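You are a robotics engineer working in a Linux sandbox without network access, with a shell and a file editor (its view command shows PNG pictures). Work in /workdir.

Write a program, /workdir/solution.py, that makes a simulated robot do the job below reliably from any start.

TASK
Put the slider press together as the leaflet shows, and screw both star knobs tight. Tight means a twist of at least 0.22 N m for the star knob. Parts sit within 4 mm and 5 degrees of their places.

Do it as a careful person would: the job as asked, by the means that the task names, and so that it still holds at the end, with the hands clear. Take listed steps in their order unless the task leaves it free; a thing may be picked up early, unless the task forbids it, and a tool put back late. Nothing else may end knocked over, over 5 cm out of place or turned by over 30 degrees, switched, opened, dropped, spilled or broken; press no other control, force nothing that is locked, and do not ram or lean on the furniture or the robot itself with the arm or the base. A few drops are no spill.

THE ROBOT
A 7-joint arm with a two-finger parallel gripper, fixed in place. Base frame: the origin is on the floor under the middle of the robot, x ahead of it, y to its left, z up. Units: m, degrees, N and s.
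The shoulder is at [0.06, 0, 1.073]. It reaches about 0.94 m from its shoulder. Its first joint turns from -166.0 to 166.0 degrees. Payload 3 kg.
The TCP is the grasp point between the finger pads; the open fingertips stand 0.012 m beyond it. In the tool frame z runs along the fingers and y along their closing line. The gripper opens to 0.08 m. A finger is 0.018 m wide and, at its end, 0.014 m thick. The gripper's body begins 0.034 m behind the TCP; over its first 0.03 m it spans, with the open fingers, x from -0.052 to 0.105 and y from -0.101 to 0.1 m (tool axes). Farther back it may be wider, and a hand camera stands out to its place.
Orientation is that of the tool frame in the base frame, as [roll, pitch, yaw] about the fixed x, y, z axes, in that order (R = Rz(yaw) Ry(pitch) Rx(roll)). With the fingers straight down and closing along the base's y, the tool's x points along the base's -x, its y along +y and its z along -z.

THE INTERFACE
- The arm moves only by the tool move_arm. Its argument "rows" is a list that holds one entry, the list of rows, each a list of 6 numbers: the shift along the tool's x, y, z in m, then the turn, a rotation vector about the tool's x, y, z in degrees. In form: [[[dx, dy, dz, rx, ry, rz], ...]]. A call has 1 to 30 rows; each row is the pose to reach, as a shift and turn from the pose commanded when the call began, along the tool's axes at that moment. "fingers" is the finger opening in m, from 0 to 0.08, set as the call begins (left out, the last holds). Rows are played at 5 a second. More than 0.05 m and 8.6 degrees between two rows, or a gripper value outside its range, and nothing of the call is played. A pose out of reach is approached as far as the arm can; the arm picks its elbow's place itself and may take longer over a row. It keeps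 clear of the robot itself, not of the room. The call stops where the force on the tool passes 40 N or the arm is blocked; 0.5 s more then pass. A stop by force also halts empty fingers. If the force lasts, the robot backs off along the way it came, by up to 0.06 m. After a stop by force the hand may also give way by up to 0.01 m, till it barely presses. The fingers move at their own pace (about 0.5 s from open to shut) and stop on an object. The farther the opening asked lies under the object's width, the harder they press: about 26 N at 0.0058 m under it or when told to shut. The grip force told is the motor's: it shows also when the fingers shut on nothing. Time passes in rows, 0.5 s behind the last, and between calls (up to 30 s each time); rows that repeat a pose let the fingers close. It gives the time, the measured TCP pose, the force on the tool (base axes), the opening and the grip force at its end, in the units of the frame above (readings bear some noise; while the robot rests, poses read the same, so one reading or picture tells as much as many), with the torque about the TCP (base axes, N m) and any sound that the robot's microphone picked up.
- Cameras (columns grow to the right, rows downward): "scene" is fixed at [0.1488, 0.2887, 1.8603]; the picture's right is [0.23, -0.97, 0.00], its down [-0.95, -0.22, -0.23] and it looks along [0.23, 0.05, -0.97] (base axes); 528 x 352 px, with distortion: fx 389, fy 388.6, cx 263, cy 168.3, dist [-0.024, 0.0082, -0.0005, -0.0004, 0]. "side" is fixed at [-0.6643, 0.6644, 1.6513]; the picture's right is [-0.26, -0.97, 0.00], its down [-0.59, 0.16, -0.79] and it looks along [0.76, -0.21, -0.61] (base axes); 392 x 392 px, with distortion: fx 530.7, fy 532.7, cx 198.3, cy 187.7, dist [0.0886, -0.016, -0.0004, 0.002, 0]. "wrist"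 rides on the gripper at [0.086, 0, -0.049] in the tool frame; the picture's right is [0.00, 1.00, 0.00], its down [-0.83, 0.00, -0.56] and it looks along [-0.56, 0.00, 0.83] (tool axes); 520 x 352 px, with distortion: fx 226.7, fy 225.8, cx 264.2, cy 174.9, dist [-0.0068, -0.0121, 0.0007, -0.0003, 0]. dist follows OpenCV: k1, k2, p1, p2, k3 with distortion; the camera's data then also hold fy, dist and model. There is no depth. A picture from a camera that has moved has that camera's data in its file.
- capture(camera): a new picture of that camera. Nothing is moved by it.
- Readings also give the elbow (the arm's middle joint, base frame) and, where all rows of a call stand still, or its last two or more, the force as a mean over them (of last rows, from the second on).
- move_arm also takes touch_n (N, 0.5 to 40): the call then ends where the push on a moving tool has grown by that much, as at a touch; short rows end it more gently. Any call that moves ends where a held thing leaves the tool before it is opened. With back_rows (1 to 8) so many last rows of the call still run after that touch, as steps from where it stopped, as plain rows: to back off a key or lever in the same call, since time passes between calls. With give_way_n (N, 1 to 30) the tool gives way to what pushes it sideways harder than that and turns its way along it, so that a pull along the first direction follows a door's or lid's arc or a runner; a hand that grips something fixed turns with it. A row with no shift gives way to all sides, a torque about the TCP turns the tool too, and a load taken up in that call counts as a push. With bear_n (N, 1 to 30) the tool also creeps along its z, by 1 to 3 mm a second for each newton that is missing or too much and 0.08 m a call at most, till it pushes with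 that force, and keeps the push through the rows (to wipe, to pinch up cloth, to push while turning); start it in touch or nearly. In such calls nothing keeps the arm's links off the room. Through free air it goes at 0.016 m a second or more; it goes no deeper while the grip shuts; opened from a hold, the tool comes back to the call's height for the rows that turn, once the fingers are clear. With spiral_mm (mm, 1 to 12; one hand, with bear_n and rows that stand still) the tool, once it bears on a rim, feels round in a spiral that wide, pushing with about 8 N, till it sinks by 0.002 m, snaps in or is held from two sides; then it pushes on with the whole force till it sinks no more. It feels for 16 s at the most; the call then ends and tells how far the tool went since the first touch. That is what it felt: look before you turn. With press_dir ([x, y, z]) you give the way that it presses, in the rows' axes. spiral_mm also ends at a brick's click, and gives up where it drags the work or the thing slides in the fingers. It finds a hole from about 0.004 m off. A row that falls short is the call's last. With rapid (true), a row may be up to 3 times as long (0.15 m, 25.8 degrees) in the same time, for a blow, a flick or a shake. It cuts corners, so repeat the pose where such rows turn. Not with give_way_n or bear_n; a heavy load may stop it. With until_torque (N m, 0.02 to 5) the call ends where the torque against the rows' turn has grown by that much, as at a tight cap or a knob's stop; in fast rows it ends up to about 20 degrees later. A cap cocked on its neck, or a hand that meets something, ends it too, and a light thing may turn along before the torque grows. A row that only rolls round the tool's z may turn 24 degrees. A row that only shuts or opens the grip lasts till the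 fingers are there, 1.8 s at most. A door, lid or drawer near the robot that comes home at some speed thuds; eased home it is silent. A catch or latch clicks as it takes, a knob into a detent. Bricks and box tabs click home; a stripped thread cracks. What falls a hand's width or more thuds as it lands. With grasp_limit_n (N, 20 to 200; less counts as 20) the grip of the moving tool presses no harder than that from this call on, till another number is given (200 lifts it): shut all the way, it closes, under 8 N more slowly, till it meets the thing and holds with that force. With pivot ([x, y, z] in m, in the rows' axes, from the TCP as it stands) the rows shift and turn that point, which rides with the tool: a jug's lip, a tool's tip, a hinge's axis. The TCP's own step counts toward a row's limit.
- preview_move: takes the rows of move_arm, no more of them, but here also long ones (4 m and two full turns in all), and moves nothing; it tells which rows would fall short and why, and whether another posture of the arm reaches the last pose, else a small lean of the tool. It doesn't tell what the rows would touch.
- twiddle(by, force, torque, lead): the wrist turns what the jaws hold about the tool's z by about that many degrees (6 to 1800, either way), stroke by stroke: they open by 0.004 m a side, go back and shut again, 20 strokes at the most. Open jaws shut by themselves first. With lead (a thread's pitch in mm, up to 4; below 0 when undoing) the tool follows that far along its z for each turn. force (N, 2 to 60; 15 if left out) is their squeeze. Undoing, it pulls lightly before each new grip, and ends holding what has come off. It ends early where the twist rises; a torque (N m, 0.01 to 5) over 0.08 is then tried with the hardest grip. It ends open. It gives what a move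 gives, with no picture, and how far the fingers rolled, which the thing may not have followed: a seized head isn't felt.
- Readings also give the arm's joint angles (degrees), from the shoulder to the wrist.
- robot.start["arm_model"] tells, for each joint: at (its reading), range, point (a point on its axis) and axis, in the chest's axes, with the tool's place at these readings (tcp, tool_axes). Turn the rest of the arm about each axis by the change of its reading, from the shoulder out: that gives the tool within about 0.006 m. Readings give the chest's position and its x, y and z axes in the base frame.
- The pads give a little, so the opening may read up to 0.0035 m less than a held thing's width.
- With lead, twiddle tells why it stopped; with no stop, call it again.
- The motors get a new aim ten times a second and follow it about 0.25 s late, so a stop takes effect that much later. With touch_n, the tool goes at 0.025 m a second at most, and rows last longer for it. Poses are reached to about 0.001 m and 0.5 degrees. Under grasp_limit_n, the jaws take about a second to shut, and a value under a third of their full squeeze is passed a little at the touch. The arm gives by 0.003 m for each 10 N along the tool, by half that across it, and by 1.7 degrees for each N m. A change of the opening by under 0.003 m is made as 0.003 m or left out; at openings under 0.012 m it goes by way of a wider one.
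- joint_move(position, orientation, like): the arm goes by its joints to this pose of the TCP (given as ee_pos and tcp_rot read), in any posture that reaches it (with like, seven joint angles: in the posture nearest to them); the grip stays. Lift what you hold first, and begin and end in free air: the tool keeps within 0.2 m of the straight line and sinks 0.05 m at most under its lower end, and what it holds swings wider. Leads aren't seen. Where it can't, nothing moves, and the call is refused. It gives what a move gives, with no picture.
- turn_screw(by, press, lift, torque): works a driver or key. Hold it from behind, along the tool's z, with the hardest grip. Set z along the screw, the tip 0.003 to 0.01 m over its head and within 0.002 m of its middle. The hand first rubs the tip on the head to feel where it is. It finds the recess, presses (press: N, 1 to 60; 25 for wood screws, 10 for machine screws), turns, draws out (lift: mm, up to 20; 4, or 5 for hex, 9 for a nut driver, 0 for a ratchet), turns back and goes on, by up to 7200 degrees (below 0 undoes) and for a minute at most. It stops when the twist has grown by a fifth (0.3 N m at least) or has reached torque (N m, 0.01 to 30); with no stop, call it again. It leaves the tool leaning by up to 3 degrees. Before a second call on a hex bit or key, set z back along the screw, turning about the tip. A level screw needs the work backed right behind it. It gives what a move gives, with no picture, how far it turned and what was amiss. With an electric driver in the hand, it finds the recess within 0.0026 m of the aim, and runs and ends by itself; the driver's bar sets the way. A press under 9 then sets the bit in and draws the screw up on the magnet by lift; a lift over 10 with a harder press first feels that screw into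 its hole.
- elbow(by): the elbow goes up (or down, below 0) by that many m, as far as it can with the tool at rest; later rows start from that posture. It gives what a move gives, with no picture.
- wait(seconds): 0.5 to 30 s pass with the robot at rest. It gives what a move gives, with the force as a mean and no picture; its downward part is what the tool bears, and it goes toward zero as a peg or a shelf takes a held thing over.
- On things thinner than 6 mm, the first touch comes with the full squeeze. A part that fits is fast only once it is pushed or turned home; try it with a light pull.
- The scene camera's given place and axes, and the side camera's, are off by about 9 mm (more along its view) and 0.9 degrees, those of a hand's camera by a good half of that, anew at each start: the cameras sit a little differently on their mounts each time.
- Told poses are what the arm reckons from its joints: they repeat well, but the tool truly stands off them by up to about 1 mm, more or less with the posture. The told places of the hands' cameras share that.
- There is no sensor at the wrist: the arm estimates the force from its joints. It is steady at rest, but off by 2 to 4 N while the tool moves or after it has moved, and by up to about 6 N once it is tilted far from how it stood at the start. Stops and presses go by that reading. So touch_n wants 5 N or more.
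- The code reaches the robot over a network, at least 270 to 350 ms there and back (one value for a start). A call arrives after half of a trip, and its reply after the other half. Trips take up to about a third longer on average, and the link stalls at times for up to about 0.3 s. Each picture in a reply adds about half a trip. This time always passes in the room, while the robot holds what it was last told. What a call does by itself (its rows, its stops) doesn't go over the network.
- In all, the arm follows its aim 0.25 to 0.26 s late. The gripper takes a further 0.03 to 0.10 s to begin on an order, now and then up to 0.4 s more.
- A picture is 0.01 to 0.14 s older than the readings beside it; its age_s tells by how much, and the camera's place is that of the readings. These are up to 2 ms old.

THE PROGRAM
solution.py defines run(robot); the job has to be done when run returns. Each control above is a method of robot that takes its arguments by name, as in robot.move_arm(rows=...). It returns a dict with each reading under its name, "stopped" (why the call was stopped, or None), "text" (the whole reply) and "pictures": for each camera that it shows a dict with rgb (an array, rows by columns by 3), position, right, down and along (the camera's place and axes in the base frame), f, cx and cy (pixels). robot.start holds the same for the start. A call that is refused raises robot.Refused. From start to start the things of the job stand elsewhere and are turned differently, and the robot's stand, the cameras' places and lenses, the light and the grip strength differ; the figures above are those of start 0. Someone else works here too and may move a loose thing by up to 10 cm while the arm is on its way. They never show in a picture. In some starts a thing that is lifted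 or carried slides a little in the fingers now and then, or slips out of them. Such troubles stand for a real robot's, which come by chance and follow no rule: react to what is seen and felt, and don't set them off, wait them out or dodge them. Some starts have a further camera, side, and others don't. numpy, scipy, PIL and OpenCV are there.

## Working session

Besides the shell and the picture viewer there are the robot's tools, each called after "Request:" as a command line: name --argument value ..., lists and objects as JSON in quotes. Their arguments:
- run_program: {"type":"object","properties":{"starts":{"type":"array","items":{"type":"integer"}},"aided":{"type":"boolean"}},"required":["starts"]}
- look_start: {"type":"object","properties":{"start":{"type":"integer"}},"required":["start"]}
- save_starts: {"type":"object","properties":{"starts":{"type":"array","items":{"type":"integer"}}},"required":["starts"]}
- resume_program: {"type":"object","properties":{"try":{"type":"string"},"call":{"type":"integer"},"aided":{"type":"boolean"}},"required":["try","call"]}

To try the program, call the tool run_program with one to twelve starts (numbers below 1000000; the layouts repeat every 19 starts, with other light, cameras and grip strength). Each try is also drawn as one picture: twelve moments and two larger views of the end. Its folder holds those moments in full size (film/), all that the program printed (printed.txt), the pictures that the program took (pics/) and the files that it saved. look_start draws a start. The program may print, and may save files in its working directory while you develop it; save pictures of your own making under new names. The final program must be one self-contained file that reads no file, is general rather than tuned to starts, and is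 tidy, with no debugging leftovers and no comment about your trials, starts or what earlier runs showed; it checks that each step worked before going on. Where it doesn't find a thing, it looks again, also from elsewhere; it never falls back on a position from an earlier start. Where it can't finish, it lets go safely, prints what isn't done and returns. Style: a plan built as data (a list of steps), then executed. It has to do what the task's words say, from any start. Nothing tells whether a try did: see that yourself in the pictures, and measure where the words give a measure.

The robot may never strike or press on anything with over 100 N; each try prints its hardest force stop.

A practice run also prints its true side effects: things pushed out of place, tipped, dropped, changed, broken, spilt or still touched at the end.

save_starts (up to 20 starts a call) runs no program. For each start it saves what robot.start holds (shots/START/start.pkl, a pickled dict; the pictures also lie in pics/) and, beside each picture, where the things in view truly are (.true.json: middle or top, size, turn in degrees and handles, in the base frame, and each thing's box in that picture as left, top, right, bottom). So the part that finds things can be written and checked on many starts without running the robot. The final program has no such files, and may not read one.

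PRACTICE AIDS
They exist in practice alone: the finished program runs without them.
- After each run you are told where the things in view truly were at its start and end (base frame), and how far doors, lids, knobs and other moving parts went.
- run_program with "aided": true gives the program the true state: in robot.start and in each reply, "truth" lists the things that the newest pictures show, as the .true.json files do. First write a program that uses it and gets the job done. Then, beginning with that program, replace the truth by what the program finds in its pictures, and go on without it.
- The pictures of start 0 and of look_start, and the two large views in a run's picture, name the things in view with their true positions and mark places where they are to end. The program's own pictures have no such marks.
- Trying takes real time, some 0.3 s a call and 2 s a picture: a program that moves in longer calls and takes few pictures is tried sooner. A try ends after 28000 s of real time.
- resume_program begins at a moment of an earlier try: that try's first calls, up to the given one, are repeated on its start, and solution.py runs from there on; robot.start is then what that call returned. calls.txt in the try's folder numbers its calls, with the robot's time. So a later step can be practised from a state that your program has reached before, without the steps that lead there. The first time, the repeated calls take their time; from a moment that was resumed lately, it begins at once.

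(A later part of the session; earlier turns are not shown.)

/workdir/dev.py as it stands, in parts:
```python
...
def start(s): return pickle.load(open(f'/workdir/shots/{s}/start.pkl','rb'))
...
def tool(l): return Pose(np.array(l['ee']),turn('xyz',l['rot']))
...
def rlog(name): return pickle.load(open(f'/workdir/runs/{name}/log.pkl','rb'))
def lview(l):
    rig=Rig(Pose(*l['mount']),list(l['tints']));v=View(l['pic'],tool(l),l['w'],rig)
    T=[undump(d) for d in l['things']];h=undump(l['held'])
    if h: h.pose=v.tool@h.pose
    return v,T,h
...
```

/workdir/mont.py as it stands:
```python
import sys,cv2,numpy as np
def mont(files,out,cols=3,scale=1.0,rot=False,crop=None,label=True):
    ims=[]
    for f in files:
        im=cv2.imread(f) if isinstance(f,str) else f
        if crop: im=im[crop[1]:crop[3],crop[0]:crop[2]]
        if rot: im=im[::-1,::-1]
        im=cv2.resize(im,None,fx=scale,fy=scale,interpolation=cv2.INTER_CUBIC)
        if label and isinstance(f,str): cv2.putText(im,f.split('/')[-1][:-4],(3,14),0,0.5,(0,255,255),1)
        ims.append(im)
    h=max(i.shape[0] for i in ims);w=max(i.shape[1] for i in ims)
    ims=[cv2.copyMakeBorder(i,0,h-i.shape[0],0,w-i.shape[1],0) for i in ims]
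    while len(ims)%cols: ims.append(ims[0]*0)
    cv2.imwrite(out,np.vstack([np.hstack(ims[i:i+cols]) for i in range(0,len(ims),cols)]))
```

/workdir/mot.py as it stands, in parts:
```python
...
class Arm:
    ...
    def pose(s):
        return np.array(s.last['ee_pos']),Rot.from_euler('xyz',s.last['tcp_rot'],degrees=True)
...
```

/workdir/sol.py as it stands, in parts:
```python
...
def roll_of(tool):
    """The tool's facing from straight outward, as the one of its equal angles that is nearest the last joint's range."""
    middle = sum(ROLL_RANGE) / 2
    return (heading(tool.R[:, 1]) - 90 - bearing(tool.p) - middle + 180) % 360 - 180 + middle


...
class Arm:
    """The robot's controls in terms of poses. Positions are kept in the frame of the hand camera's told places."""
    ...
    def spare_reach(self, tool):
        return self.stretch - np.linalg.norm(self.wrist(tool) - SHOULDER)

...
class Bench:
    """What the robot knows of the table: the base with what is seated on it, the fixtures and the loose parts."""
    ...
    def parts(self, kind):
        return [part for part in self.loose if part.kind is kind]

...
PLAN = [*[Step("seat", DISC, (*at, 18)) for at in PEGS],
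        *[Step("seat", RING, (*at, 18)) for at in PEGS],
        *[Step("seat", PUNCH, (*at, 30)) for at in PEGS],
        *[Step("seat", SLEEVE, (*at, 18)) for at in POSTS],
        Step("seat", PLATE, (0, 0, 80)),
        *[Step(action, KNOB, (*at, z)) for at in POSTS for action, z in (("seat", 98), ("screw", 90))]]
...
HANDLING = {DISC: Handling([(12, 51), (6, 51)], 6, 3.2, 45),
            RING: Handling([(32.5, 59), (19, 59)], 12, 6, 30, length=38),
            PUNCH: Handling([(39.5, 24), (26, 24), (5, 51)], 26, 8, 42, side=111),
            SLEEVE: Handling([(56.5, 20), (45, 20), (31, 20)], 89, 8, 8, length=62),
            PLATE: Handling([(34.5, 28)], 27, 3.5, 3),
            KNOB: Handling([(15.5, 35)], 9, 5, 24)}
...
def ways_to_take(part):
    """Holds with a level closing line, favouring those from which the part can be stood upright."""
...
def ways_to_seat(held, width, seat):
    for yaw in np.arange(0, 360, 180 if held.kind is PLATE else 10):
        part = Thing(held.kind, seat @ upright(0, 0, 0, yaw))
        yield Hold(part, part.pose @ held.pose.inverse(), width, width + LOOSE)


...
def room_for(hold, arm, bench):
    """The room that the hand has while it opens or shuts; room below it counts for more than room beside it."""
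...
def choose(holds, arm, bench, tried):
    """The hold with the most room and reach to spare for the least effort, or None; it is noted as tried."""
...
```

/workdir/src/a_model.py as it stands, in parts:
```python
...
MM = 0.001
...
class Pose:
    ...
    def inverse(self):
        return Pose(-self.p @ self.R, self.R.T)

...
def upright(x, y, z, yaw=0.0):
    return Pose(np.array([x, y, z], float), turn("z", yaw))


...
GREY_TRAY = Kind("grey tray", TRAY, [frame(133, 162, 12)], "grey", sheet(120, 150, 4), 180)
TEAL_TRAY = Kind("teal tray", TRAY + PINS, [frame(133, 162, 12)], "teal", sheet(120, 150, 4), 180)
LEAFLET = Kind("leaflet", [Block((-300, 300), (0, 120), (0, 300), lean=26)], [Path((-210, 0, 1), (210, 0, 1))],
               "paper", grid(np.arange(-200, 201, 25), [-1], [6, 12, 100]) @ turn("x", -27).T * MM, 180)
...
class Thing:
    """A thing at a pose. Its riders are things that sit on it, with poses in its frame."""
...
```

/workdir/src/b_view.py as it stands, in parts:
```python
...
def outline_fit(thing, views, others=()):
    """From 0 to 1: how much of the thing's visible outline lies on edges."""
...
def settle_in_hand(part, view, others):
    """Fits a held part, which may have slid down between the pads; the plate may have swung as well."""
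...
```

```bash
cd /workdir && cat > t1.py <<'EOF'
from dev import *
import time,types
class R: 
    def __init__(s,k): s.start=start(k)
def bench_of(T):
    b=Bench();b.base=T[0];b.fixtures=[t for t in T[1:] if t.kind in(LEAFLET,GREY_TRAY,TEAL_TRAY)];b.loose=[t for t in T[1:] if t.kind in HANDLING];return b
def desc(h,arm,bench): return h and '%s at %s lean %.0f tool %s roll %.0f tilt %.0f w%.0f/%.0f room %.1f reach %.0f effort %.1f'%(h.part.kind.name,h.part.pose.p*1000,h.part.pose.lean,(h.tool.p-h.part.pose.p)*1000,roll_of(h.tool),180-h.tool.lean,h.width*1000,h.opening*1000,room_for(h,arm,bench)*1000,arm.spare_reach(h.tool)*1000,h.effort)
if __name__=='__main__':
  for name,k in (('015_start1',1),('015_start2',2),('015_start9',9)):
    L=rlog(name);l=[l for l in L if 'fetch' in l['tag']][0];v,T,h=lview(l);b=bench_of(T);arm=Arm(R(k));print(name)
    for step in PLAN:
        if step.action!='seat': continue
        t=time.time();H=[h for p in b.parts(step.kind) for h in ways_to_take(p)];t1=time.time();h=choose(H,arm,b,[]);print('%d %.1f %.1f'%(len(H),t1-t,time.time()-t1),desc(h,arm,b))
        if not h: continue
        b.loose.remove(h.part);held=Thing(step.kind,h.tool.inverse()@h.part.pose)
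        t=time.time();g=choose(ways_to_seat(held,h.width,b.base.pose@upright(*np.array(step.place)*MM)),arm,b,[]);print('        %.1f'%(time.time()-t),desc(g,arm,b))
        b.base.riders.append(Thing(step.kind,upright(*np.array(step.place)*MM)))
EOF
python t1.py | cut -c1-170
```

```text
015_start1
53568 0.3 2.7 floor disc at [176.38 679.16 744.  ] lean 0 tool [ 0.   0.  14.5] roll 20 tilt 0 w51/65 room 7.5 reach 109 effort -3.8
        0.1 floor disc at [434.34 416.66 758.  ] lean 0 tool [ 0.   0.  14.5] roll 55 tilt 0 w51/60 room 7.5 reach 238 effort 0.0
40176 0.4 2.3 floor disc at [176.62 575.95 744.  ] lean 0 tool [ 0.   0.  14.5] roll 1 tilt 0 w51/65 room 7.5 reach 208 effort -3.8
        0.1 floor disc at [348.41 413.25 758.  ] lean 0 tool [ 0.   0.  14.5] roll 29 tilt 0 w51/60 room 7.5 reach 293 effort 0.0
26784 0.2 1.6 floor disc at [ 80.63 585.84 744.  ] lean 0 tool [ 0.   0.  14.5] roll -38 tilt 0 w51/65 room 7.5 reach 210 effort -3.8
        0.1 floor disc at [430.85 504.59 758.  ] lean 0 tool [ 0.   0.  14.5] roll 30 tilt 0 w51/60 room 7.5 reach 173 effort 0.0
13392 0.1 5.2 floor disc at [ 16.42 664.1  744.  ] lean 0 tool [ 0.   0.  21.5] roll 16 tilt 0 w51/65 room 4.5 reach 133 effort 1.1
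        0.0 floor disc at [344.92 501.18 758.  ] lean 0 tool [ 0.   0.  21.5] roll 12 tilt 0 w51/60 room 9.5 reach 223 effort 0.0
53568 0.4 2.6 ring at [235.87 620.52 744.  ] lean 0 tool [ 0.  0. 35.] roll 16 tilt 0 w59/73 room 15.6 reach 156 effort -3.8
        0.1 ring at [434.34 416.66 758.  ] lean 0 tool [ 0.  0. 35.] roll -33 tilt 0 w59/68 room 9.6 reach 242 effort 0.0
40176 0.3 1.9 ring at [249.61 751.58 744.  ] lean 0 tool [ 0.  0. 35.] roll 14 tilt 0 w59/73 room 15.4 reach 27 effort -3.8
        0.2 ring at [348.41 413.25 758.  ] lean 0 tool [ 0.  0. 35.] roll -59 tilt 0 w59/68 room 8.1 reach 297 effort 0.0
26784 0.2 1.2 ring at [ 38.22 787.7  740.  ] lean 0 tool [ 0.  0. 35.] roll 18 tilt 4 w59/73 room 18.0 reach 26 effort -3.0
        0.0 ring at [430.85 504.59 758.  ] lean 0 tool [ 0. -0. 35.] roll 31 tilt 4 w59/68 room 11.7 reach 187 effort 0.0
13392 0.1 0.6 ring at [191.36 818.38 744.  ] lean 0 tool [ 0.  0. 35.] roll 19 tilt 16 w59/73 room 15.9 reach 19 effort -0.7
        0.1 ring at [344.92 501.18 758.  ] lean 0 tool [ 0.  0. 35.] roll -1 tilt 16 w59/68 room 10.4 reach 272 effort 0.0
80352 0.6 4.3 punch at [307.39 693.23 744.  ] lean 0 tool [ 0.  0. 42.] roll 20 tilt 0 w24/38 room 16.0 reach 66 effort -3.9
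        0.1 punch at [434.34 416.66 770.  ] lean 0 tool [ 0.  0. 42.] roll 55 tilt 0 w24/33 room 11.0 reach 244 effort 0.0
60264 0.6 3.5 punch at [536.94 294.41 744.  ] lean 0 tool [ 0.  0. 42.] roll 18 tilt 0 w24/38 room 13.0 reach 240 effort -3.8
        0.0 punch at [348.41 413.25 770.  ] lean 0 tool [ 0.  0. 42.] roll 25 tilt 0 w24/33 room 9.3 reach 300 effort 0.0
40176 0.3 2.4 punch at [639.62  26.83 740.  ] lean 0 tool [ 0.  0. 42.] roll 17 tilt 0 w24/38 room 21.3 reach 220 effort -3.8
        0.0 punch at [430.85 504.59 770.  ] lean 0 tool [ 0.  0. 42.] roll 28 tilt 0 w24/33 room 11.0 reach 178 effort 0.0
20088 0.1 1.2 punch at [595.66 235.87 744.  ] lean 0 tool [ 0.  0. 42.] roll 26 tilt 0 w24/38 room 10.9 reach 216 effort -3.8
        0.0 punch at [344.92 501.18 770.  ] lean 0 tool [ 0.  0. 42.] roll 22 tilt 0 w24/33 room 11.0 reach 228 effort 0.0
40176 0.3 2.2 sleeve at [631.66 177.06 744.  ] lean 0 tool [ 0.  0. 59.] roll 23 tilt 0 w20/34 room 30.0 reach 205 effort -3.8
        0.3 sleeve at [393.73 355.5  758.  ] lean 0 tool [ 0.  0. 59.] roll 19 tilt 0 w20/29 room 5.6 reach 317 effort 0.0
20088 0.1 1.1 sleeve at [698.53 174.93 744.  ] lean 0 tool [ 0.  0. 59.] roll 25 tilt 0 w20/34 room 30.0 reach 142 effort -3.8
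        0.3 sleeve at [385.53 562.34 758.  ] lean 0 tool [ 0.  0. 59.] roll 20 tilt 0 w20/29 room 5.6 reach 156 effort 0.0
6696 0.1 0.4 pressure plate at [675.29 315.55 744.  ] lean 0 tool [ 0.  0. 37.] roll 23 tilt 0 w28/42 room 11.0 reach 110 effort -3.9
        0.0 pressure plate at [389.63 458.92 820.  ] lean 0 tool [ 0.  0. 37.] roll -47 tilt 0 w28/37 room 28.2 reach 242 effort 0.0
13392 0.1 0.9 star knob at [467.31 236.77 744.  ] lean 0 tool [ 0.  0. 18.] roll 80 tilt 0 w35/49 room 11.5 reach 322 effort -3.8
        0.0 star knob at [393.73 355.5  838.  ] lean 0 tool [ 0.  0. 18.] roll 21 tilt 0 w35/44 room 13.9 reach 320 effort 0.0
6696 0.1 0.6 star knob at [518.12 125.16 744.  ] lean 0 tool [ 0.  0. 18.] roll -55 tilt 0 w35/49 room 7.6 reach 319 effort -3.8
        0.0 star knob at [385.53 562.34 838.  ] lean 0 tool [ 0.  0. 18.] roll 25 tilt 0 w35/44 room 13.9 reach 158 effort 0.0
015_start2
53568 0.4 3.0 floor disc at [164.15 582.54 744.  ] lean 0 tool [ 0.   0.  14.5] roll 20 tilt 0 w51/65 room 7.5 reach 204 effort -3.8
        0.1 floor disc at [367.48 417.85 758.  ] lean 0 tool [ 0.   0.  14.5] roll 20 tilt 0 w51/60 room 7.5 reach 279 effort 0.0
40176 0.3 2.3 floor disc at [-35.89 627.46 740.  ] lean 0 tool [ 0.   0.  14.5] roll 21 tilt 0 w51/65 room 7.5 reach 161 effort -3.8
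        0.1 floor disc at [446.63 384.22 758.  ] lean 0 tool [ 0.   0.  14.5] roll 19 tilt 0 w51/60 room 6.9 reach 253 effort 0.0
26784 0.2 2.6 floor disc at [114.18 687.46 744.  ] lean 0 tool [ 0.  0. 18.] roll 55 tilt 0 w51/65 room 7.1 reach 109 effort -1.4
        0.0 floor disc at [333.06 336.86 758.  ] lean 0 tool [ 0.  0. 18.] roll 7 tilt 0 w51/60 room 10.2 reach 362 effort 0.0
13392 0.1 4.3 floor disc at [ 32.86 575.48 744.  ] lean 0 tool [ 0.   0.  21.5] roll -23 tilt 4 w51/65 room 6.5 reach 233 effort 1.9
        0.1 floor disc at [412.21 303.23 758.  ] lean 0 tool [ 0.   0.  21.5] roll -51 tilt 4 w51/60 room 8.6 reach 341 effort 0.0
53568 0.4 2.4 ring at [194.23 739.43 744.  ] lean 0 tool [ 0.  0. 35.] roll 20 tilt 0 w59/73 room 16.5 reach 50 effort -3.8
        0.0 ring at [367.48 417.85 758.  ] lean 0 tool [ 0.  0. 35.] roll 18 tilt 0 w59/68 room 9.1 reach 283 effort 0.0
40176 0.2 2.0 ring at [150.21 459.51 744.  ] lean 0 tool [ 0.  0. 35.] roll 21 tilt 0 w59/73 room 15.0 reach 329 effort -3.8
        0.1 ring at [446.63 384.22 758.  ] lean 0 tool [ 0.  0. 35.] roll 48 tilt 0 w59/68 room 10.2 reach 257 effort 0.0
26784 0.2 1.4 ring at [238.64 549.34 744.  ] lean 0 tool [ 0.  0. 35.] roll 18 tilt 0 w59/73 room 15.7 reach 222 effort -3.8
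        0.0 ring at [333.06 336.86 758.  ] lean 0 tool [ 0.  0. 35.] roll 12 tilt 0 w59/68 room 8.7 reach 366 effort 0.0
13392 0.1 0.7 ring at [252.33 680.56 744.  ] lean 0 tool [ 0.  0. 35.] roll 16 tilt 0 w59/73 room 16.1 reach 94 effort -3.8
        0.1 ring at [412.21 303.23 758.  ] lean 0 tool [ 0.  0. 35.] roll 29 tilt 0 w59/68 room 6.4 reach 336 effort 0.0
80352 0.5 4.3 punch at [642.82 111.5  744.  ] lean 0 tool [ 0.  0. 42.] roll 19 tilt 0 w24/38 room 17.0 reach 208 effort -3.8
        0.0 punch at [367.48 417.85 770.  ] lean 0 tool [ 0.  0. 42.] roll 17 tilt 0 w24/33 room 11.0 reach 285 effort 0.0
60264 0.4 3.2 punch at [310.64 621.6  744.  ] lean 0 tool [ 0.  0. 42.] roll 22 tilt 0 w24/38 room 27.9 reach 132 effort -3.8
        0.0 punch at [446.63 384.22 770.  ] lean 0 tool [ 0.  0. 42.] roll 23 tilt 0 w24/33 room 11.0 reach 259 effort 0.0
40176 0.3 2.1 punch at [650.24 -38.75 740.  ] lean 0 tool [ 0.  0. 42.] roll 24 tilt 0 w24/38 room 22.6 reach 209 effort -3.8
        0.0 punch at [333.06 336.86 770.  ] lean 0 tool [ 0.  0. 42.] roll 6 tilt 0 w24/33 room 11.0 reach 370 effort 0.0
20088 0.1 1.1 punch at [538.78 222.05 744.  ] lean 0 tool [ 0.  0. 42.] roll 15 tilt 0 w24/38 room 24.8 reach 272 effort -3.9
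        0.0 punch at [412.21 303.23 770.  ] lean 0 tool [ 0.  0. 42.] roll 37 tilt 0 w24/33 room 11.0 reach 339 effort 0.0
40176 0.2 2.2 sleeve at [493.98  83.   744.  ] lean 0 tool [ 0.  0. 59.] roll 19 tilt 0 w20/34 room 30.0 reach 360 effort -3.9
        0.2 sleeve at [430.32 455.8  758.  ] lean 0 tool [ 0.  0. 59.] roll 23 tilt 0 w20/29 room 5.6 reach 218 effort 0.0
20088 0.1 1.0 sleeve at [711.72  19.18 740.  ] lean 0 tool [ 0.  0. 59.] roll 18 tilt 0 w20/34 room 30.0 reach 152 effort -3.8
        0.3 sleeve at [349.37 265.28 758.  ] lean 0 tool [ 0.  0. 59.] roll 18 tilt 0 w20/29 room 5.6 reach 411 effort 0.0
6696 0.1 0.4 pressure plate at [677.34 242.88 744.  ] lean 0 tool [ 0.  0. 37.] roll 19 tilt 0 w28/42 room 11.3 reach 138 effort -3.9
        0.0 pressure plate at [389.85 360.54 820.  ] lean 0 tool [ 0.  0. 37.] roll 105 tilt 0 w28/37 room 28.3 reach 319 effort 0.0
13392 0.1 0.7 star knob at [569.78  87.44 744.  ] lean 0 tool [ 0.  0. 18.] roll 20 tilt 0 w35/49 room 13.0 reach 278 effort -3.8
        0.0 star knob at [430.32 455.8  838.  ] lean 0 tool [ 0.  0. 18.] roll 20 tilt 0 w35/44 room 13.9 reach 220 effort 0.0
6696 0.1 0.4 star knob at [488.72 167.58 744.  ] lean 0 tool [ 0.  0. 18.] roll 29 tilt 0 w35/49 room 10.4 reach 333 effort -3.8
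        0.0 star knob at [349.37 265.28 838.  ] lean 0 tool [ 0.  0. 18.] roll 21 tilt 0 w35/44 room 13.9 reach 415 effort 0.0
015_start9
53568 0.5 3.0 floor disc at [282.04 572.75 744.  ] lean 0 tool [ 0.   0.  14.5] roll 21 tilt 0 w51/65 room 7.5 reach 182 effort -3.9
        0.1 floor disc at [554.54 496.62 758.  ] lean 0 tool [ 0.   0.  14.5] roll 27 tilt 0 w51/60 room 7.5 reach 99 effort 0.0
40176 0.3 2.3 floor disc at [354.11 645.02 744.  ] lean 0 tool [ 0.   0.  14.5] roll 25 tilt 0 w51/65 room 7.5 reach 89 effort -3.8
        0.1 floor disc at [633.6  462.78 758.  ] lean 0 tool [ 0.   0.  14.5] roll 17 tilt 0 w51/60 room 7.5 reach 64 effort 0.0
26784 0.3 1.6 floor disc at [223.62 631.42 744.  ] lean 0 tool [ 0.   0.  14.5] roll 25 tilt 0 w51/65 room 7.5 reach 145 effort -3.8
        0.1 floor disc at [519.91 415.72 758.  ] lean 0 tool [ 0.   0.  14.5] roll 14 tilt 0 w51/60 room 7.5 reach 179 effort 0.0
13392 0.1 0.8 floor disc at [340.71 514.29 744.  ] lean 0 tool [ 0.   0.  14.5] roll 29 tilt 0 w51/65 room 7.5 reach 210 effort -3.8
        0.1 floor disc at [598.97 381.88 758.  ] lean 0 tool [ 0.   0.  14.5] roll 42 tilt 0 w51/60 room 7.5 reach 139 effort 0.0
53568 0.4 2.7 ring at [185.35 721.71 740.  ] lean 0 tool [ 0.  0. 35.] roll 20 tilt 0 w59/73 room 12.6 reach 68 effort -3.8
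        0.0 ring at [554.54 496.62 758.  ] lean 0 tool [ 0.  0. 35.] roll 2 tilt 0 w59/68 room 12.1 reach 102 effort 0.0
40176 0.4 2.0 ring at [314.08 734.78 744.  ] lean 0 tool [ 0.  0. 35.] roll 19 tilt 0 w59/73 room 15.0 reach 24 effort -3.8
        0.1 ring at [633.6  462.78 758.  ] lean 0 tool [ 0.  0. 35.] roll 56 tilt 0 w59/68 room 9.6 reach 66 effort 0.0
26784 0.2 1.4 ring at [413.56 586.36 744.  ] lean 0 tool [ 0.  0. 35.] roll 21 tilt 0 w59/73 room 15.0 reach 116 effort -3.8
        0.0 ring at [519.91 415.72 758.  ] lean 0 tool [ 0.  0. 35.] roll 15 tilt 0 w59/68 room 10.2 reach 182 effort 0.0
13392 0.1 0.6 ring at [427.14 717.46 744.  ] lean 0 tool [ 0.  0. 35.] roll 27 tilt 8 w59/73 room 10.6 reach 19 effort -2.2
        0.2 ring at [598.97 381.88 758.  ] lean 0 tool [ 0.  0. 35.] roll 150 tilt 8 w59/68 room 10.7 reach 118 effort 0.0
80352 0.5 3.8 punch at [815.7  144.96 744.  ] lean 0 tool [ 0.  0. 42.] roll 19 tilt 0 w24/38 room 13.0 reach 33 effort -3.8
        0.0 punch at [554.54 496.62 770.  ] lean 0 tool [ 0.  0. 42.] roll 23 tilt 0 w24/33 room 11.0 reach 104 effort 0.0
60264 0.5 2.8 punch at [797.52 -18.9  740.  ] lean 0 tool [ 0.  0. 42.] roll 21 tilt 0 w24/38 room 30.0 reach 64 effort -3.8
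        0.0 punch at [633.6  462.78 770.  ] lean 0 tool [ 0.  0. 42.] roll 24 tilt 0 w24/33 room 11.0 reach 68 effort 0.0
40176 0.3 2.0 punch at [485.12 658.83 744.  ] lean 0 tool [ 0.  0. 42.] roll 23 tilt 0 w24/38 room 26.5 reach 19 effort -3.8
        0.0 punch at [519.91 415.72 770.  ] lean 0 tool [ 0.  0. 42.] roll 19 tilt 0 w24/33 room 11.0 reach 185 effort 0.0
20088 0.1 1.0 punch at [760.39 206.51 744.  ] lean 0 tool [ 0.  0. 42.] roll 24 tilt 0 w24/38 room 28.5 reach 72 effort -3.8
        0.0 punch at [598.97 381.88 770.  ] lean 0 tool [ 0.  0. 42.] roll 36 tilt 0 w24/33 room 10.2 reach 144 effort 0.0
40176 0.2 1.8 sleeve at [650.01 161.77 744.  ] lean 0 tool [ 0.  0. 59.] roll 25 tilt 0 w20/34 room 30.0 reach 192 effort -3.8
        0.3 sleeve at [617.49 534.4  758.  ] lean 0 tool [ 0.  0. 59.] roll 19 tilt 0 w20/29 room 5.6 reach 33 effort 0.0
20088 0.1 0.9 sleeve at [893.55  90.05 740.  ] lean 0 tool [ 0.  0. 59.] roll 24 tilt 20 w20/34 room 30.0 reach 21 effort 0.2
        0.2 sleeve at [536.03 344.1  758.  ] lean 0 tool [-0. -0. 59.] roll 18 tilt 20 w20/29 room 5.3 reach 273 effort 0.0
6696 0.1 0.3 pressure plate at [844.53 282.4  744.  ] lean 0 tool [ 0.  0. 37.] roll 0 tilt 16 w28/42 room 15.5 reach 17 effort -0.7
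        0.0 pressure plate at [576.76 439.25 820.  ] lean 0 tool [ 0. -0. 37.] roll 94 tilt 16 w28/37 room 22.8 reach 122 effort 0.0
13392 0.1 0.6 star knob at [844.99  23.13 740.  ] lean 0 tool [ 0.  0. 18.] roll 18 tilt 4 w35/49 room 12.4 reach 26 effort -3.0
        0.0 star knob at [617.49 534.4  838.  ] lean 0 tool [ 0.  0. 18.] roll 24 tilt 4 w35/44 room 13.4 reach 48 effort 0.0
6696 0.1 0.4 star knob at [931.01 133.7  740.  ] lean 0 tool [ 0.  0. 18.] roll 161 tilt 40 w35/49 room 8.2 reach 3 effort 4.1
        0.0 star knob at [536.03 344.1  838.  ] lean 0 tool [ 0.  0. 18.] roll 16 tilt 40 w35/44 room 11.0 reach 72 effort 0.0
```

```bash
cd /workdir && cat > t2.py <<'EOF'
from dev import *
import glob,collections
res=collections.defaultdict(list)
for d in sorted(glob.glob('runs/01[45]_*')):
    name=d[5:];L=rlog(name);first=None
    for l in L:
        if 'fetch' in l['tag']: first=None
        if 'check_hold' not in l['tag'] or not l['held'] or not l['truth']: continue
        v,T,h=lview(l)
        if first is None: first=v.tool.inverse()@h.pose
        h.pose=v.tool@first
        tt=[t for t in l['truth'] if t['name'].split()[-1]==h.kind.name.split()[-1]]
        if l['w']<.01: continue
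        t=min(tt,key=lambda t:np.linalg.norm(t['centre']-h.middle)) if tt else None
        if t is not None and np.linalg.norm(t['centre']-h.middle)>.03: t=None
        m=h.middle;settle_in_hand(h,v,T)
        res[h.kind.name].append((name,l['n'],(h.middle-m)[2]*1000,np.nan if t is None else (t['centre']-m)[2]*1000,outline_fit(h,[v],T),(m[2]-.74)*1000))
for k,r in res.items():
    a=np.array([x[2:] for x in r]);e=a[:,0]-a[:,1]
    print(k,len(r),'err mean %.2f sd %.2f'%(np.nanmean(e),np.nanstd(e)),'fit pct',np.percentile(a[:,2],[0,5,50]),'slid',(a[:,1]<-1.5).sum(), 'est pct',np.percentile(a[:,0],[0,5,50,95,100]))
    print('   bad',[(x[0][-6:],x[1],round(x[2],1),round(x[3],1),round(x[4],2),round(x[5])) for x in r if abs(x[2]-x[3])>2][:12])
EOF
python t2.py 2>&1 | sed 's/np.float64//g'
```

```text
/workdir/t2.py:20: RuntimeWarning: Mean of empty slice
  print(k,len(r),'err mean %.2f sd %.2f'%(np.nanmean(e),np.nanstd(e)),'fit pct',np.percentile(a[:,2],[0,5,50]),'slid',(a[:,1]<-1.5).sum(), 'est pct',np.percentile(a[:,0],[0,5,50,95,100]))
numpy/lib/_nanfunctions_impl.py:2015: RuntimeWarning: Degrees of freedom <= 0 for slice.
  var = nanvar(a, axis=axis, dtype=dtype, out=out, ddof=ddof,
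floor disc 96 err mean -0.27 sd 0.59 fit pct [0.33 0.38 0.5 ] slid 9 est pct [-9.04 -4.01  0.03  0.65  0.9 ]
   bad [('start2', 79, (-4.5), (-2.5), (0.47), 26), ('start2', 98, (-4.6), (-2.3), (0.57), 26)]
ring 72 err mean 0.54 sd 0.39 fit pct [0.46 0.61 0.76] slid 1 est pct [-0.38 -0.23  0.56  1.01  1.16]
   bad []
punch 114 err mean 0.71 sd 1.25 fit pct [0.28 0.4  0.56] slid 28 est pct [-6.41 -2.21  0.41  1.27  1.59]
   bad [('tart18', 257, (-6.4), (0.7), (0.33), 160), ('start9', 255, (0.1), (-3.5), (0.45), 68), ('start9', 269, (0.4), (-3.3), (0.52), 67), ('start9', 276, (-0.0), (-3.3), (0.52), 67), ('start9', 283, (0.0), (-3.3), (0.5), 67), ('start9', 290, (0.0), (-3.2), (0.5), 67), ('start9', 297, (-0.3), (-3.5), (0.52), 67), ('start9', 307, (-0.7), (-3.0), (0.56), 109), ('start9', 318, (0.8), (-3.4), (0.51), 67), ('start9', 325, (0.9), (-3.2), (0.53), 67), ('start9', 351, (-3.5), (-6.3), (0.54), 160), ('start9', 357, (-3.2), (-6.1), (0.39), 71)]
sleeve 74 err mean 0.25 sd 0.55 fit pct [0.3  0.34 0.53] slid 3 est pct [-1.2  -0.41  0.28  0.87  1.14]
   bad []
pressure plate 15 err mean 0.21 sd 0.21 fit pct [0.54 0.58 0.7 ] slid 0 est pct [0.43 0.45 0.93 1.43 1.67]
   bad []
star knob 51 err mean nan sd nan fit pct [0.44 0.49 0.68] slid 0 est pct [-0.12 -0.02  0.67  1.6   1.71]
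   bad []
```

Request:
run_program --starts '[1,2,6,9]' --aided true

```text
start 1: the program ran to its end; ended at 1040 s after 391 calls; force stops 0; side effects: none; picture: runs/018_start1/film.png
truly, at the start (base frame, m): press base middle [0.391, 0.46, 0.793], turned 92.0 degrees; floor disc middle [0.018, 0.665, 0.75], turned -50.0 degrees; mould ring middle [0.039, 0.788, 0.759], turned 114.0 degrees; patty punch middle [0.309, 0.694, 0.778], turned -45.0 degrees; floor disc middle [0.178, 0.577, 0.75], turned -49.0 degrees; mould ring middle [0.237, 0.622, 0.763], turned -45.0 degrees; patty punch middle [0.538, 0.295, 0.778], turned -45.0 degrees; floor disc middle [0.178, 0.68, 0.75], turned -45.0 degrees; mould ring middle [0.192, 0.819, 0.763], turned 4.0 degrees; patty punch middle [0.597, 0.236, 0.778], turned -45.0 degrees; floor disc middle [0.082, 0.587, 0.75], turned -123.0 degrees; mould ring middle [0.25, 0.752, 0.763], turned -45.0 degrees; patty punch middle [0.641, 0.027, 0.774], turned 59.0 degrees; pressure plate middle [0.677, 0.316, 0.767], turned -45.0 degrees; spacer sleeve middle [0.633, 0.177, 0.775], turned -50.0 degrees; spacer sleeve middle [0.7, 0.175, 0.775], turned -50.0 degrees
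truly, at the end (base frame, m): press base middle [0.39, 0.46, 0.793], turned 92.0 degrees; floor disc middle [0.345, 0.503, 0.764], turned -87.0 degrees; mould ring middle [0.431, 0.506, 0.777], turned 85.0 degrees; patty punch middle [0.434, 0.418, 0.804], turned -120.0 degrees; floor disc middle [0.349, 0.415, 0.764], turned -40.0 degrees; mould ring middle [0.434, 0.418, 0.777], turned -121.0 degrees; patty punch middle [0.348, 0.416, 0.804], turned -7.0 degrees; floor disc middle [0.434, 0.418, 0.764], turned -48.0 degrees; mould ring middle [0.345, 0.503, 0.777], turned -39.0 degrees; patty punch middle [0.345, 0.504, 0.804], turned -17.0 degrees; floor disc middle [0.431, 0.506, 0.764], turned -86.0 degrees; mould ring middle [0.349, 0.415, 0.777], turned 172.0 degrees; patty punch middle [0.432, 0.507, 0.804], turned 119.0 degrees; pressure plate middle [0.391, 0.46, 0.843], turned -88.0 degrees; spacer sleeve middle [0.393, 0.356, 0.789], turned -24.0 degrees; spacer sleeve middle [0.386, 0.564, 0.789], turned -9.0 degrees

start 2: the program ran to its end; ended at 963 s after 344 calls; force stops 0; side effects: none; picture: runs/018_start2/film.png
truly, at the start (base frame, m): press base middle [0.389, 0.363, 0.793], turned -113.0 degrees; floor disc middle [0.031, 0.577, 0.75], turned 164.0 degrees; mould ring middle [0.148, 0.461, 0.763], turned 1.0 degrees; patty punch middle [0.309, 0.623, 0.778], turned -45.0 degrees; floor disc middle [0.163, 0.584, 0.75], turned 137.0 degrees; mould ring middle [0.237, 0.551, 0.763], turned -45.0 degrees; patty punch middle [0.538, 0.224, 0.778], turned -45.0 degrees; floor disc middle [-0.037, 0.629, 0.746], turned 133.0 degrees; mould ring middle [0.192, 0.74, 0.763], turned -45.0 degrees; patty punch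 middle [0.643, 0.114, 0.778], turned 139.0 degrees; floor disc middle [0.112, 0.689, 0.75], turned -112.0 degrees; mould ring middle [0.25, 0.682, 0.763], turned -45.0 degrees; patty punch middle [0.651, -0.037, 0.774], turned 161.0 degrees; pressure plate middle [0.677, 0.245, 0.767], turned -45.0 degrees; spacer sleeve middle [0.494, 0.085, 0.775], turned 109.0 degrees; spacer sleeve middle [0.712, 0.022, 0.771], turned -145.0 degrees
truly, at the end (base frame, m): press base middle [0.388, 0.362, 0.793], turned -113.0 degrees; floor disc middle [0.365, 0.419, 0.764], turned 144.0 degrees; mould ring middle [0.331, 0.337, 0.777], turned 47.0 degrees; patty punch middle [0.332, 0.338, 0.804], turned -71.0 degrees; floor disc middle [0.41, 0.305, 0.764], turned 108.0 degrees; mould ring middle [0.445, 0.385, 0.777], turned -78.0 degrees; patty punch middle [0.366, 0.419, 0.804], turned -16.0 degrees; floor disc middle [0.332, 0.337, 0.764], turned 68.0 degrees; mould ring middle [0.411, 0.305, 0.777], turned -70.0 degrees; patty punch middle [0.411, 0.306, 0.804], turned -175.0 degrees; floor disc middle [0.445, 0.385, 0.764], turned 167.0 degrees; mould ring middle [0.366, 0.419, 0.777], turned -94.0 degrees; patty punch middle [0.445, 0.385, 0.804], turned -154.0 degrees; pressure plate middle [0.389, 0.362, 0.843], turned 67.0 degrees; spacer sleeve middle [0.348, 0.266, 0.789], turned 135.0 degrees; spacer sleeve middle [0.428, 0.458, 0.789], turned -83.0 degrees

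start 6: the program ran to its end; ended at 1172 s after 430 calls; force stops 0; side effects: none; picture: runs/018_start6/film.png
truly, at the start (base frame, m): press base middle [0.52, 0.43, 0.793], turned -115.0 degrees; floor disc middle [0.123, 0.64, 0.75], turned -45.0 degrees; mould ring middle [0.168, 0.708, 0.763], turned -154.0 degrees; patty punch middle [0.385, 0.668, 0.778], turned -45.0 degrees; floor disc middle [0.241, 0.523, 0.75], turned -45.0 degrees; mould ring middle [0.313, 0.596, 0.763], turned -45.0 degrees; patty punch middle [0.644, 0.26, 0.778], turned -45.0 degrees; floor disc middle [0.254, 0.654, 0.75], turned -45.0 degrees; mould ring middle [0.267, 0.785, 0.763], turned -45.0 degrees; patty punch middle [0.571, 0.186, 0.778], turned 26.0 degrees; floor disc middle [0.182, 0.582, 0.75], turned -45.0 degrees; mould ring middle [0.326, 0.727, 0.763], turned -45.0 degrees; patty punch middle [0.762, 0.142, 0.778], turned -45.0 degrees; pressure plate middle [0.783, 0.281, 0.767], turned -45.0 degrees; spacer sleeve middle [0.743, -0.009, 0.771], turned -54.0 degrees; spacer sleeve middle [0.699, 0.029, 0.775], turned -56.0 degrees
truly, at the end (base frame, m): press base middle [0.519, 0.43, 0.793], turned -115.0 degrees; floor disc middle [0.499, 0.489, 0.764], turned -75.0 degrees; mould ring middle [0.462, 0.409, 0.777], turned -107.0 degrees; patty punch middle [0.5, 0.489, 0.804], turned -56.0 degrees; floor disc middle [0.539, 0.372, 0.764], turned -59.0 degrees; mould ring middle [0.577, 0.452, 0.777], turned -80.0 degrees; patty punch middle [0.576, 0.452, 0.804], turned -23.0 degrees; floor disc middle [0.576, 0.452, 0.764], turned -61.0 degrees; mould ring middle [0.499, 0.489, 0.777], turned -116.0 degrees; patty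 punch middle [0.538, 0.373, 0.804], turned 55.0 degrees; floor disc middle [0.462, 0.409, 0.764], turned -90.0 degrees; mould ring middle [0.538, 0.372, 0.777], turned -60.0 degrees; patty punch middle [0.462, 0.409, 0.804], turned -18.0 degrees; pressure plate middle [0.519, 0.43, 0.843], turned 64.0 degrees; spacer sleeve middle [0.474, 0.336, 0.789], turned -9.0 degrees; spacer sleeve middle [0.564, 0.523, 0.789], turned -5.0 degrees
seat floor disc, attempt 1: the fingers shut to 0 mm, not on the floor disc

start 9: the program ran to its end; ended at 1105 s after 424 calls; force stops 0; side effects: none; picture: runs/018_start9/film.png
truly, at the start (base frame, m): press base middle [0.578, 0.439, 0.793], turned 67.0 degrees; floor disc middle [0.224, 0.631, 0.75], turned -45.0 degrees; mould ring middle [0.186, 0.722, 0.759], turned -160.0 degrees; patty punch middle [0.486, 0.658, 0.778], turned -45.0 degrees; floor disc middle [0.342, 0.514, 0.75], turned -45.0 degrees; mould ring middle [0.414, 0.586, 0.763], turned -45.0 degrees; patty punch middle [0.798, -0.019, 0.774], turned -33.0 degrees; floor disc middle [0.355, 0.645, 0.75], turned -45.0 degrees; mould ring middle [0.315, 0.735, 0.763], turned 23.0 degrees; patty punch middle [0.761, 0.206, 0.778], turned -48.0 degrees; floor disc middle [0.283, 0.573, 0.75], turned -45.0 degrees; mould ring middle [0.427, 0.717, 0.763], turned -45.0 degrees; patty punch middle [0.817, 0.145, 0.778], turned -48.0 degrees; pressure plate middle [0.845, 0.282, 0.767], turned -48.0 degrees; spacer sleeve middle [0.894, 0.09, 0.771], turned 15.0 degrees; spacer sleeve middle [0.651, 0.161, 0.775], turned 31.0 degrees
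truly, at the end (base frame, m): press base middle [0.577, 0.439, 0.793], turned 67.0 degrees; floor disc middle [0.633, 0.464, 0.764], turned -90.0 degrees; mould ring middle [0.599, 0.382, 0.777], turned 178.0 degrees; patty punch middle [0.634, 0.463, 0.804], turned -65.0 degrees; floor disc middle [0.555, 0.497, 0.764], turned -61.0 degrees; mould ring middle [0.634, 0.464, 0.777], turned -63.0 degrees; patty punch middle [0.52, 0.416, 0.804], turned 4.0 degrees; mould ring middle [0.521, 0.415, 0.777], turned 80.0 degrees; patty punch middle [0.555, 0.497, 0.804], turned -21.0 degrees; floor disc middle [0.599, 0.382, 0.764], turned -64.0 degrees; mould ring middle [0.555, 0.497, 0.777], turned -94.0 degrees; patty punch middle [0.599, 0.382, 0.804], turned -2.0 degrees; pressure plate middle [0.577, 0.439, 0.843], turned 67.0 degrees; spacer sleeve middle [0.617, 0.535, 0.789], turned -31.0 degrees; spacer sleeve middle [0.536, 0.344, 0.789], turned 43.0 degrees; star knob middle [0.617, 0.535, 0.841], turned 104.0 degrees
screw star knob, attempt 1: the arm fell short of its aim
screw star knob, attempt 2: the arm fell short of its aim
screw star knob, attempt 3: the arm fell short of its aim
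screw star knob, attempt 4: the arm fell short of its aim
screw star knob, attempt 5: the arm fell short of its aim
```

```bash
cd /workdir; for s in 1 2 6 9; do echo == $s; grep -c . runs/018_start$s/trace.txt; grep -E "TROUBLE|SLID|examine|scan" runs/018_start$s/trace.txt | cut -c1-200; grep "touch short" runs/018_start$s/trace.txt | awk '{printf "%s ",$3}'; echo; done; grep -n -B8 -A3 TROUBLE runs/018_start9/trace.txt | head -60 | cut -c1-260
```

```text
== 1
564
-0.1 0.1 3.2 3.6 3.4 5.6 3.5 -0.2 -0.1 0.0 -0.1 -0.4 -0.1 0.0 -0.1 0.2 0.2 30.7 -0.2 0.1 1.0 -0.5 6.6 -0.6 
== 2
503
-0.1 -0.2 -0.4 -0.3 -0.3 0.0 -0.1 -0.1 0.1 0.9 -0.4 -0.2 -0.5 -0.0 0.8 -0.3 -0.5 
== 6
611
!!! TROUBLE the fingers shut to 0 mm, not on the floor disc
   examine floor disc True d [-0.3, 0.4, 0.0] at [203.8, 571.6, 749.8] ev 0.81 truth-est [1.2, -0.6, 0.2] tilt 0/0.0
0.2 -0.1 -0.3 -0.2 0.1 -0.2 -0.0 -0.2 -0.1 0.1 -0.3 -0.0 28.4 8.9 66.2 43.1 0.4 36.4 37.0 43.9 55.0 17.2 0.3 0.7 -0.6 -0.5 
== 9
606
!!! TROUBLE the arm fell short of its aim
!!! TROUBLE the arm fell short of its aim
!!! TROUBLE the arm fell short of its aim
!!! TROUBLE the arm fell short of its aim
!!! TROUBLE the arm fell short of its aim
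-0.3 -0.0 0.3 -0.1 -0.3 -0.0 -0.0 0.1 0.0 -0.2 -0.0 0.2 0.2 35.3 36.6 64.5 40.1 -0.1 5.2 5.6 27.2 27.7 5.6 0.3 -0.5 -0.5 
558-   touch short -0.5 lateral before [-0.8, -0.3] after [0.4, 0.6]
559-#387 t878 seat/insert/let_go/grip move_arm {'rows': '3:[0.0, 0.0, 0.0, 0.0, 0.0, 0.0]', 'fingers': 0.0441} -> [618.2, 534.8, 856.3] [179.8, -40.0, -46.9] F[1.1, -1.9, -0.4] T[0.01, -0.12, -0.14] w44.1 g0 j[52.0, 65.0, 1.0, 51.0, -42.0, 76.0, -66.0]  
560-#388 t880 seat/insert/look_back/rise move_arm {'rows': '3:[45.0, 0.2, -53.6, 0.0, 0.0, 0.0]'} -> [617.3, 534.8, 925.7] [179.8, -39.9, -46.8] F[1.3, -0.9, -1.0] T[-0.16, -0.21, -0.15] w44.1 g0 j[52.0, 59.0, 2.0, 52.0, -41.0, 80.0, -69.0]  
561-#389 seat/insert/look_back/look/look capture
562-   confirm base True d [-0.33, -0.04, 0.0] yaw -0.05 at [576.3, 439.2, 740.0] ev 0.78 truth-est [0.7, -0.2, -0.5] tilt 0/0.0
563-   confirm star knob True d [0.28, 0.01, 0.0] yaw -0.06 at [616.7, 534.8, 838.0] ev 0.76 
564-#390 t882 screw/travel move_arm {'rows': '14:[0.3, 0.2, 0.2, -23.9, -34.9, 66.3]', 'fingers': 0.054} -> [616.5, 532.9, 927.0] [-179.8, -32.1, -60.4] F[0.9, 0.0, -0.6] T[-0.21, -0.18, -0.31] w54.1 g0 j[52.0, 71.0, -1.0, 27.0, -29.0, 94.0, -67.0]  {'out of r
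565-#391 t883 screw/travel move_arm {'rows': '11:[-1.4, -1.5, 0.6, -15.8, -29.4, 54.3]', 'fingers': 0.054} -> [615.6, 531.3, 926.3] [-179.7, -31.4, -62.0] F[1.1, 0.7, 1.3] T[-0.2, -0.05, -0.18] w54.1 g0 j[53.0, 70.0, -4.0, 29.0, -25.0, 93.0, -66.0]  {'out of r
566:!!! TROUBLE the arm fell short of its aim
567-#392 t884 survey/rise move_arm {'rows': '4:[59.1, -0.5, -96.8, 0.0, -0.0, 0.0]'} -> [615.0, 529.5, 954.1] [-179.9, -30.9, -61.8] F[1.3, -0.3, 0.3] T[-0.09, -0.09, -0.07] w54.1 g0 j[52.0, 71.0, -5.0, 24.0, -24.0, 97.0, -68.0]  {'out of reach, approached as 
568-#393 t886 survey/rise move_arm {'rows': '3:[42.9, -1.5, -74.1, 0.1, 0.5, 0.2]'} -> [612.9, 528.4, 972.0] [-179.9, -30.9, -61.8] F[1.0, 0.2, -1.0] T[-0.18, -0.14, -0.2] w54.1 g0 j[53.0, 68.0, -7.0, 27.0, -22.0, 97.0, -68.0]  {'out of reach, approached as fa
569:!!! TROUBLE the arm fell short of its aim
570-#394 t887 survey/rise move_arm {'rows': '3:[34.8, -0.1, -58.1, -0.0, -0.0, -0.0]'} -> [611.9, 527.7, 983.5] [-179.8, -30.9, -61.8] F[1.9, -1.7, -2.1] T[-0.07, -0.16, -0.24] w54.1 g0 j[54.0, 68.0, -8.0, 25.0, -22.0, 98.0, -69.0]  {'out of reach, approached 
571-#395 t888 survey/rise move_arm {'rows': '2:[28.7, -1.4, -48.3, -0.1, -0.0, -0.0]'} -> [610.9, 526.8, 994.0] [-179.8, -30.9, -61.8] F[0.2, 0.0, -1.1] T[-0.21, -0.15, -0.18] w54.1 g0 j[55.0, 67.0, -13.0, 26.0, -17.0, 98.0, -70.0]  {'out of reach, approached 
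572:!!! TROUBLE the arm fell short of its aim
573-#396 t889 survey/rise move_arm {'rows': '2:[23.5, -0.1, -39.2, 0.0, -0.0, 0.0]'} -> [610.4, 525.8, 1005.3] [-179.5, -30.8, -61.8] F[0.4, 0.5, -0.7] T[-0.24, -0.16, -0.27] w54.1 g0 j[55.0, 66.0, -13.0, 26.0, -17.0, 99.0, -71.0]  {'out of reach, approached a
574-#397 t890 survey/rise move_arm {'rows': '2:[17.1, -1.2, -29.9, -0.3, 0.1, -0.0]'} -> [609.1, 524.9, 1013.2] [-179.6, -30.9, -61.9] F[1.0, -0.2, -0.5] T[-0.17, -0.11, -0.19] w54.1 g0 j[55.0, 66.0, -14.0, 25.0, -17.0, 100.0, -71.0]  {'out of reach, approache
575:!!! TROUBLE the arm fell short of its aim
576-#398 t891 survey/rise move_arm {'rows': '1:[13.6, -0.2, -22.8, -0.0, 0.0, 0.0]'} -> [607.6, 524.1, 1021.1] [-179.5, -30.8, -61.8] F[1.8, -0.5, -1.2] T[-0.13, 0.01, -0.2] w54.1 g0 j[55.0, 66.0, -14.0, 24.0, -16.0, 101.0, -72.0]  {'out of reach, approached a
577-#399 t892 survey/rise move_arm {'rows': '1:[9.5, -1.8, -16.0, -0.2, 0.1, 0.1]'} -> [607.3, 523.3, 1025.0] [-179.6, -30.9, -61.8] F[1.8, -1.2, -2.2] T[-0.15, 0.02, -0.2] w54.1 g0 j[56.0, 65.0, -14.0, 26.0, -16.0, 101.0, -72.0]  {'out of reach, approached as
578:!!! TROUBLE the arm fell short of its aim
579-#400 t894 survey/rise move_arm {'rows': '1:[7.6, -0.1, -12.6, -0.0, 0.0, 0.0]'} -> [605.6, 522.2, 1040.0] [-179.4, -30.8, -61.7] F[0.5, -0.1, -0.9] T[-0.21, -0.13, -0.12] w54.1 g0 j[59.0, 63.0, -25.0, 28.0, -8.0, 100.0, -74.0]  
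580-#401 t897 survey/find_base/look_at/travel move_arm {'rows': '13:[52.1, 148.0, 63.1, -26.5, -18.8, 74.0]', 'fingers': 0.08} -> [514.2, 385.9, 1011.5] [179.9, -8.0, -139.7] F[0.7, 0.2, 0.8] T[-0.11, -0.01, -0.02] w80.0 g0 j[76.0, 20.0, -39.0, 105.0, 13.0, 68
581-#402 survey/find_base/look_at/look/look capture
```

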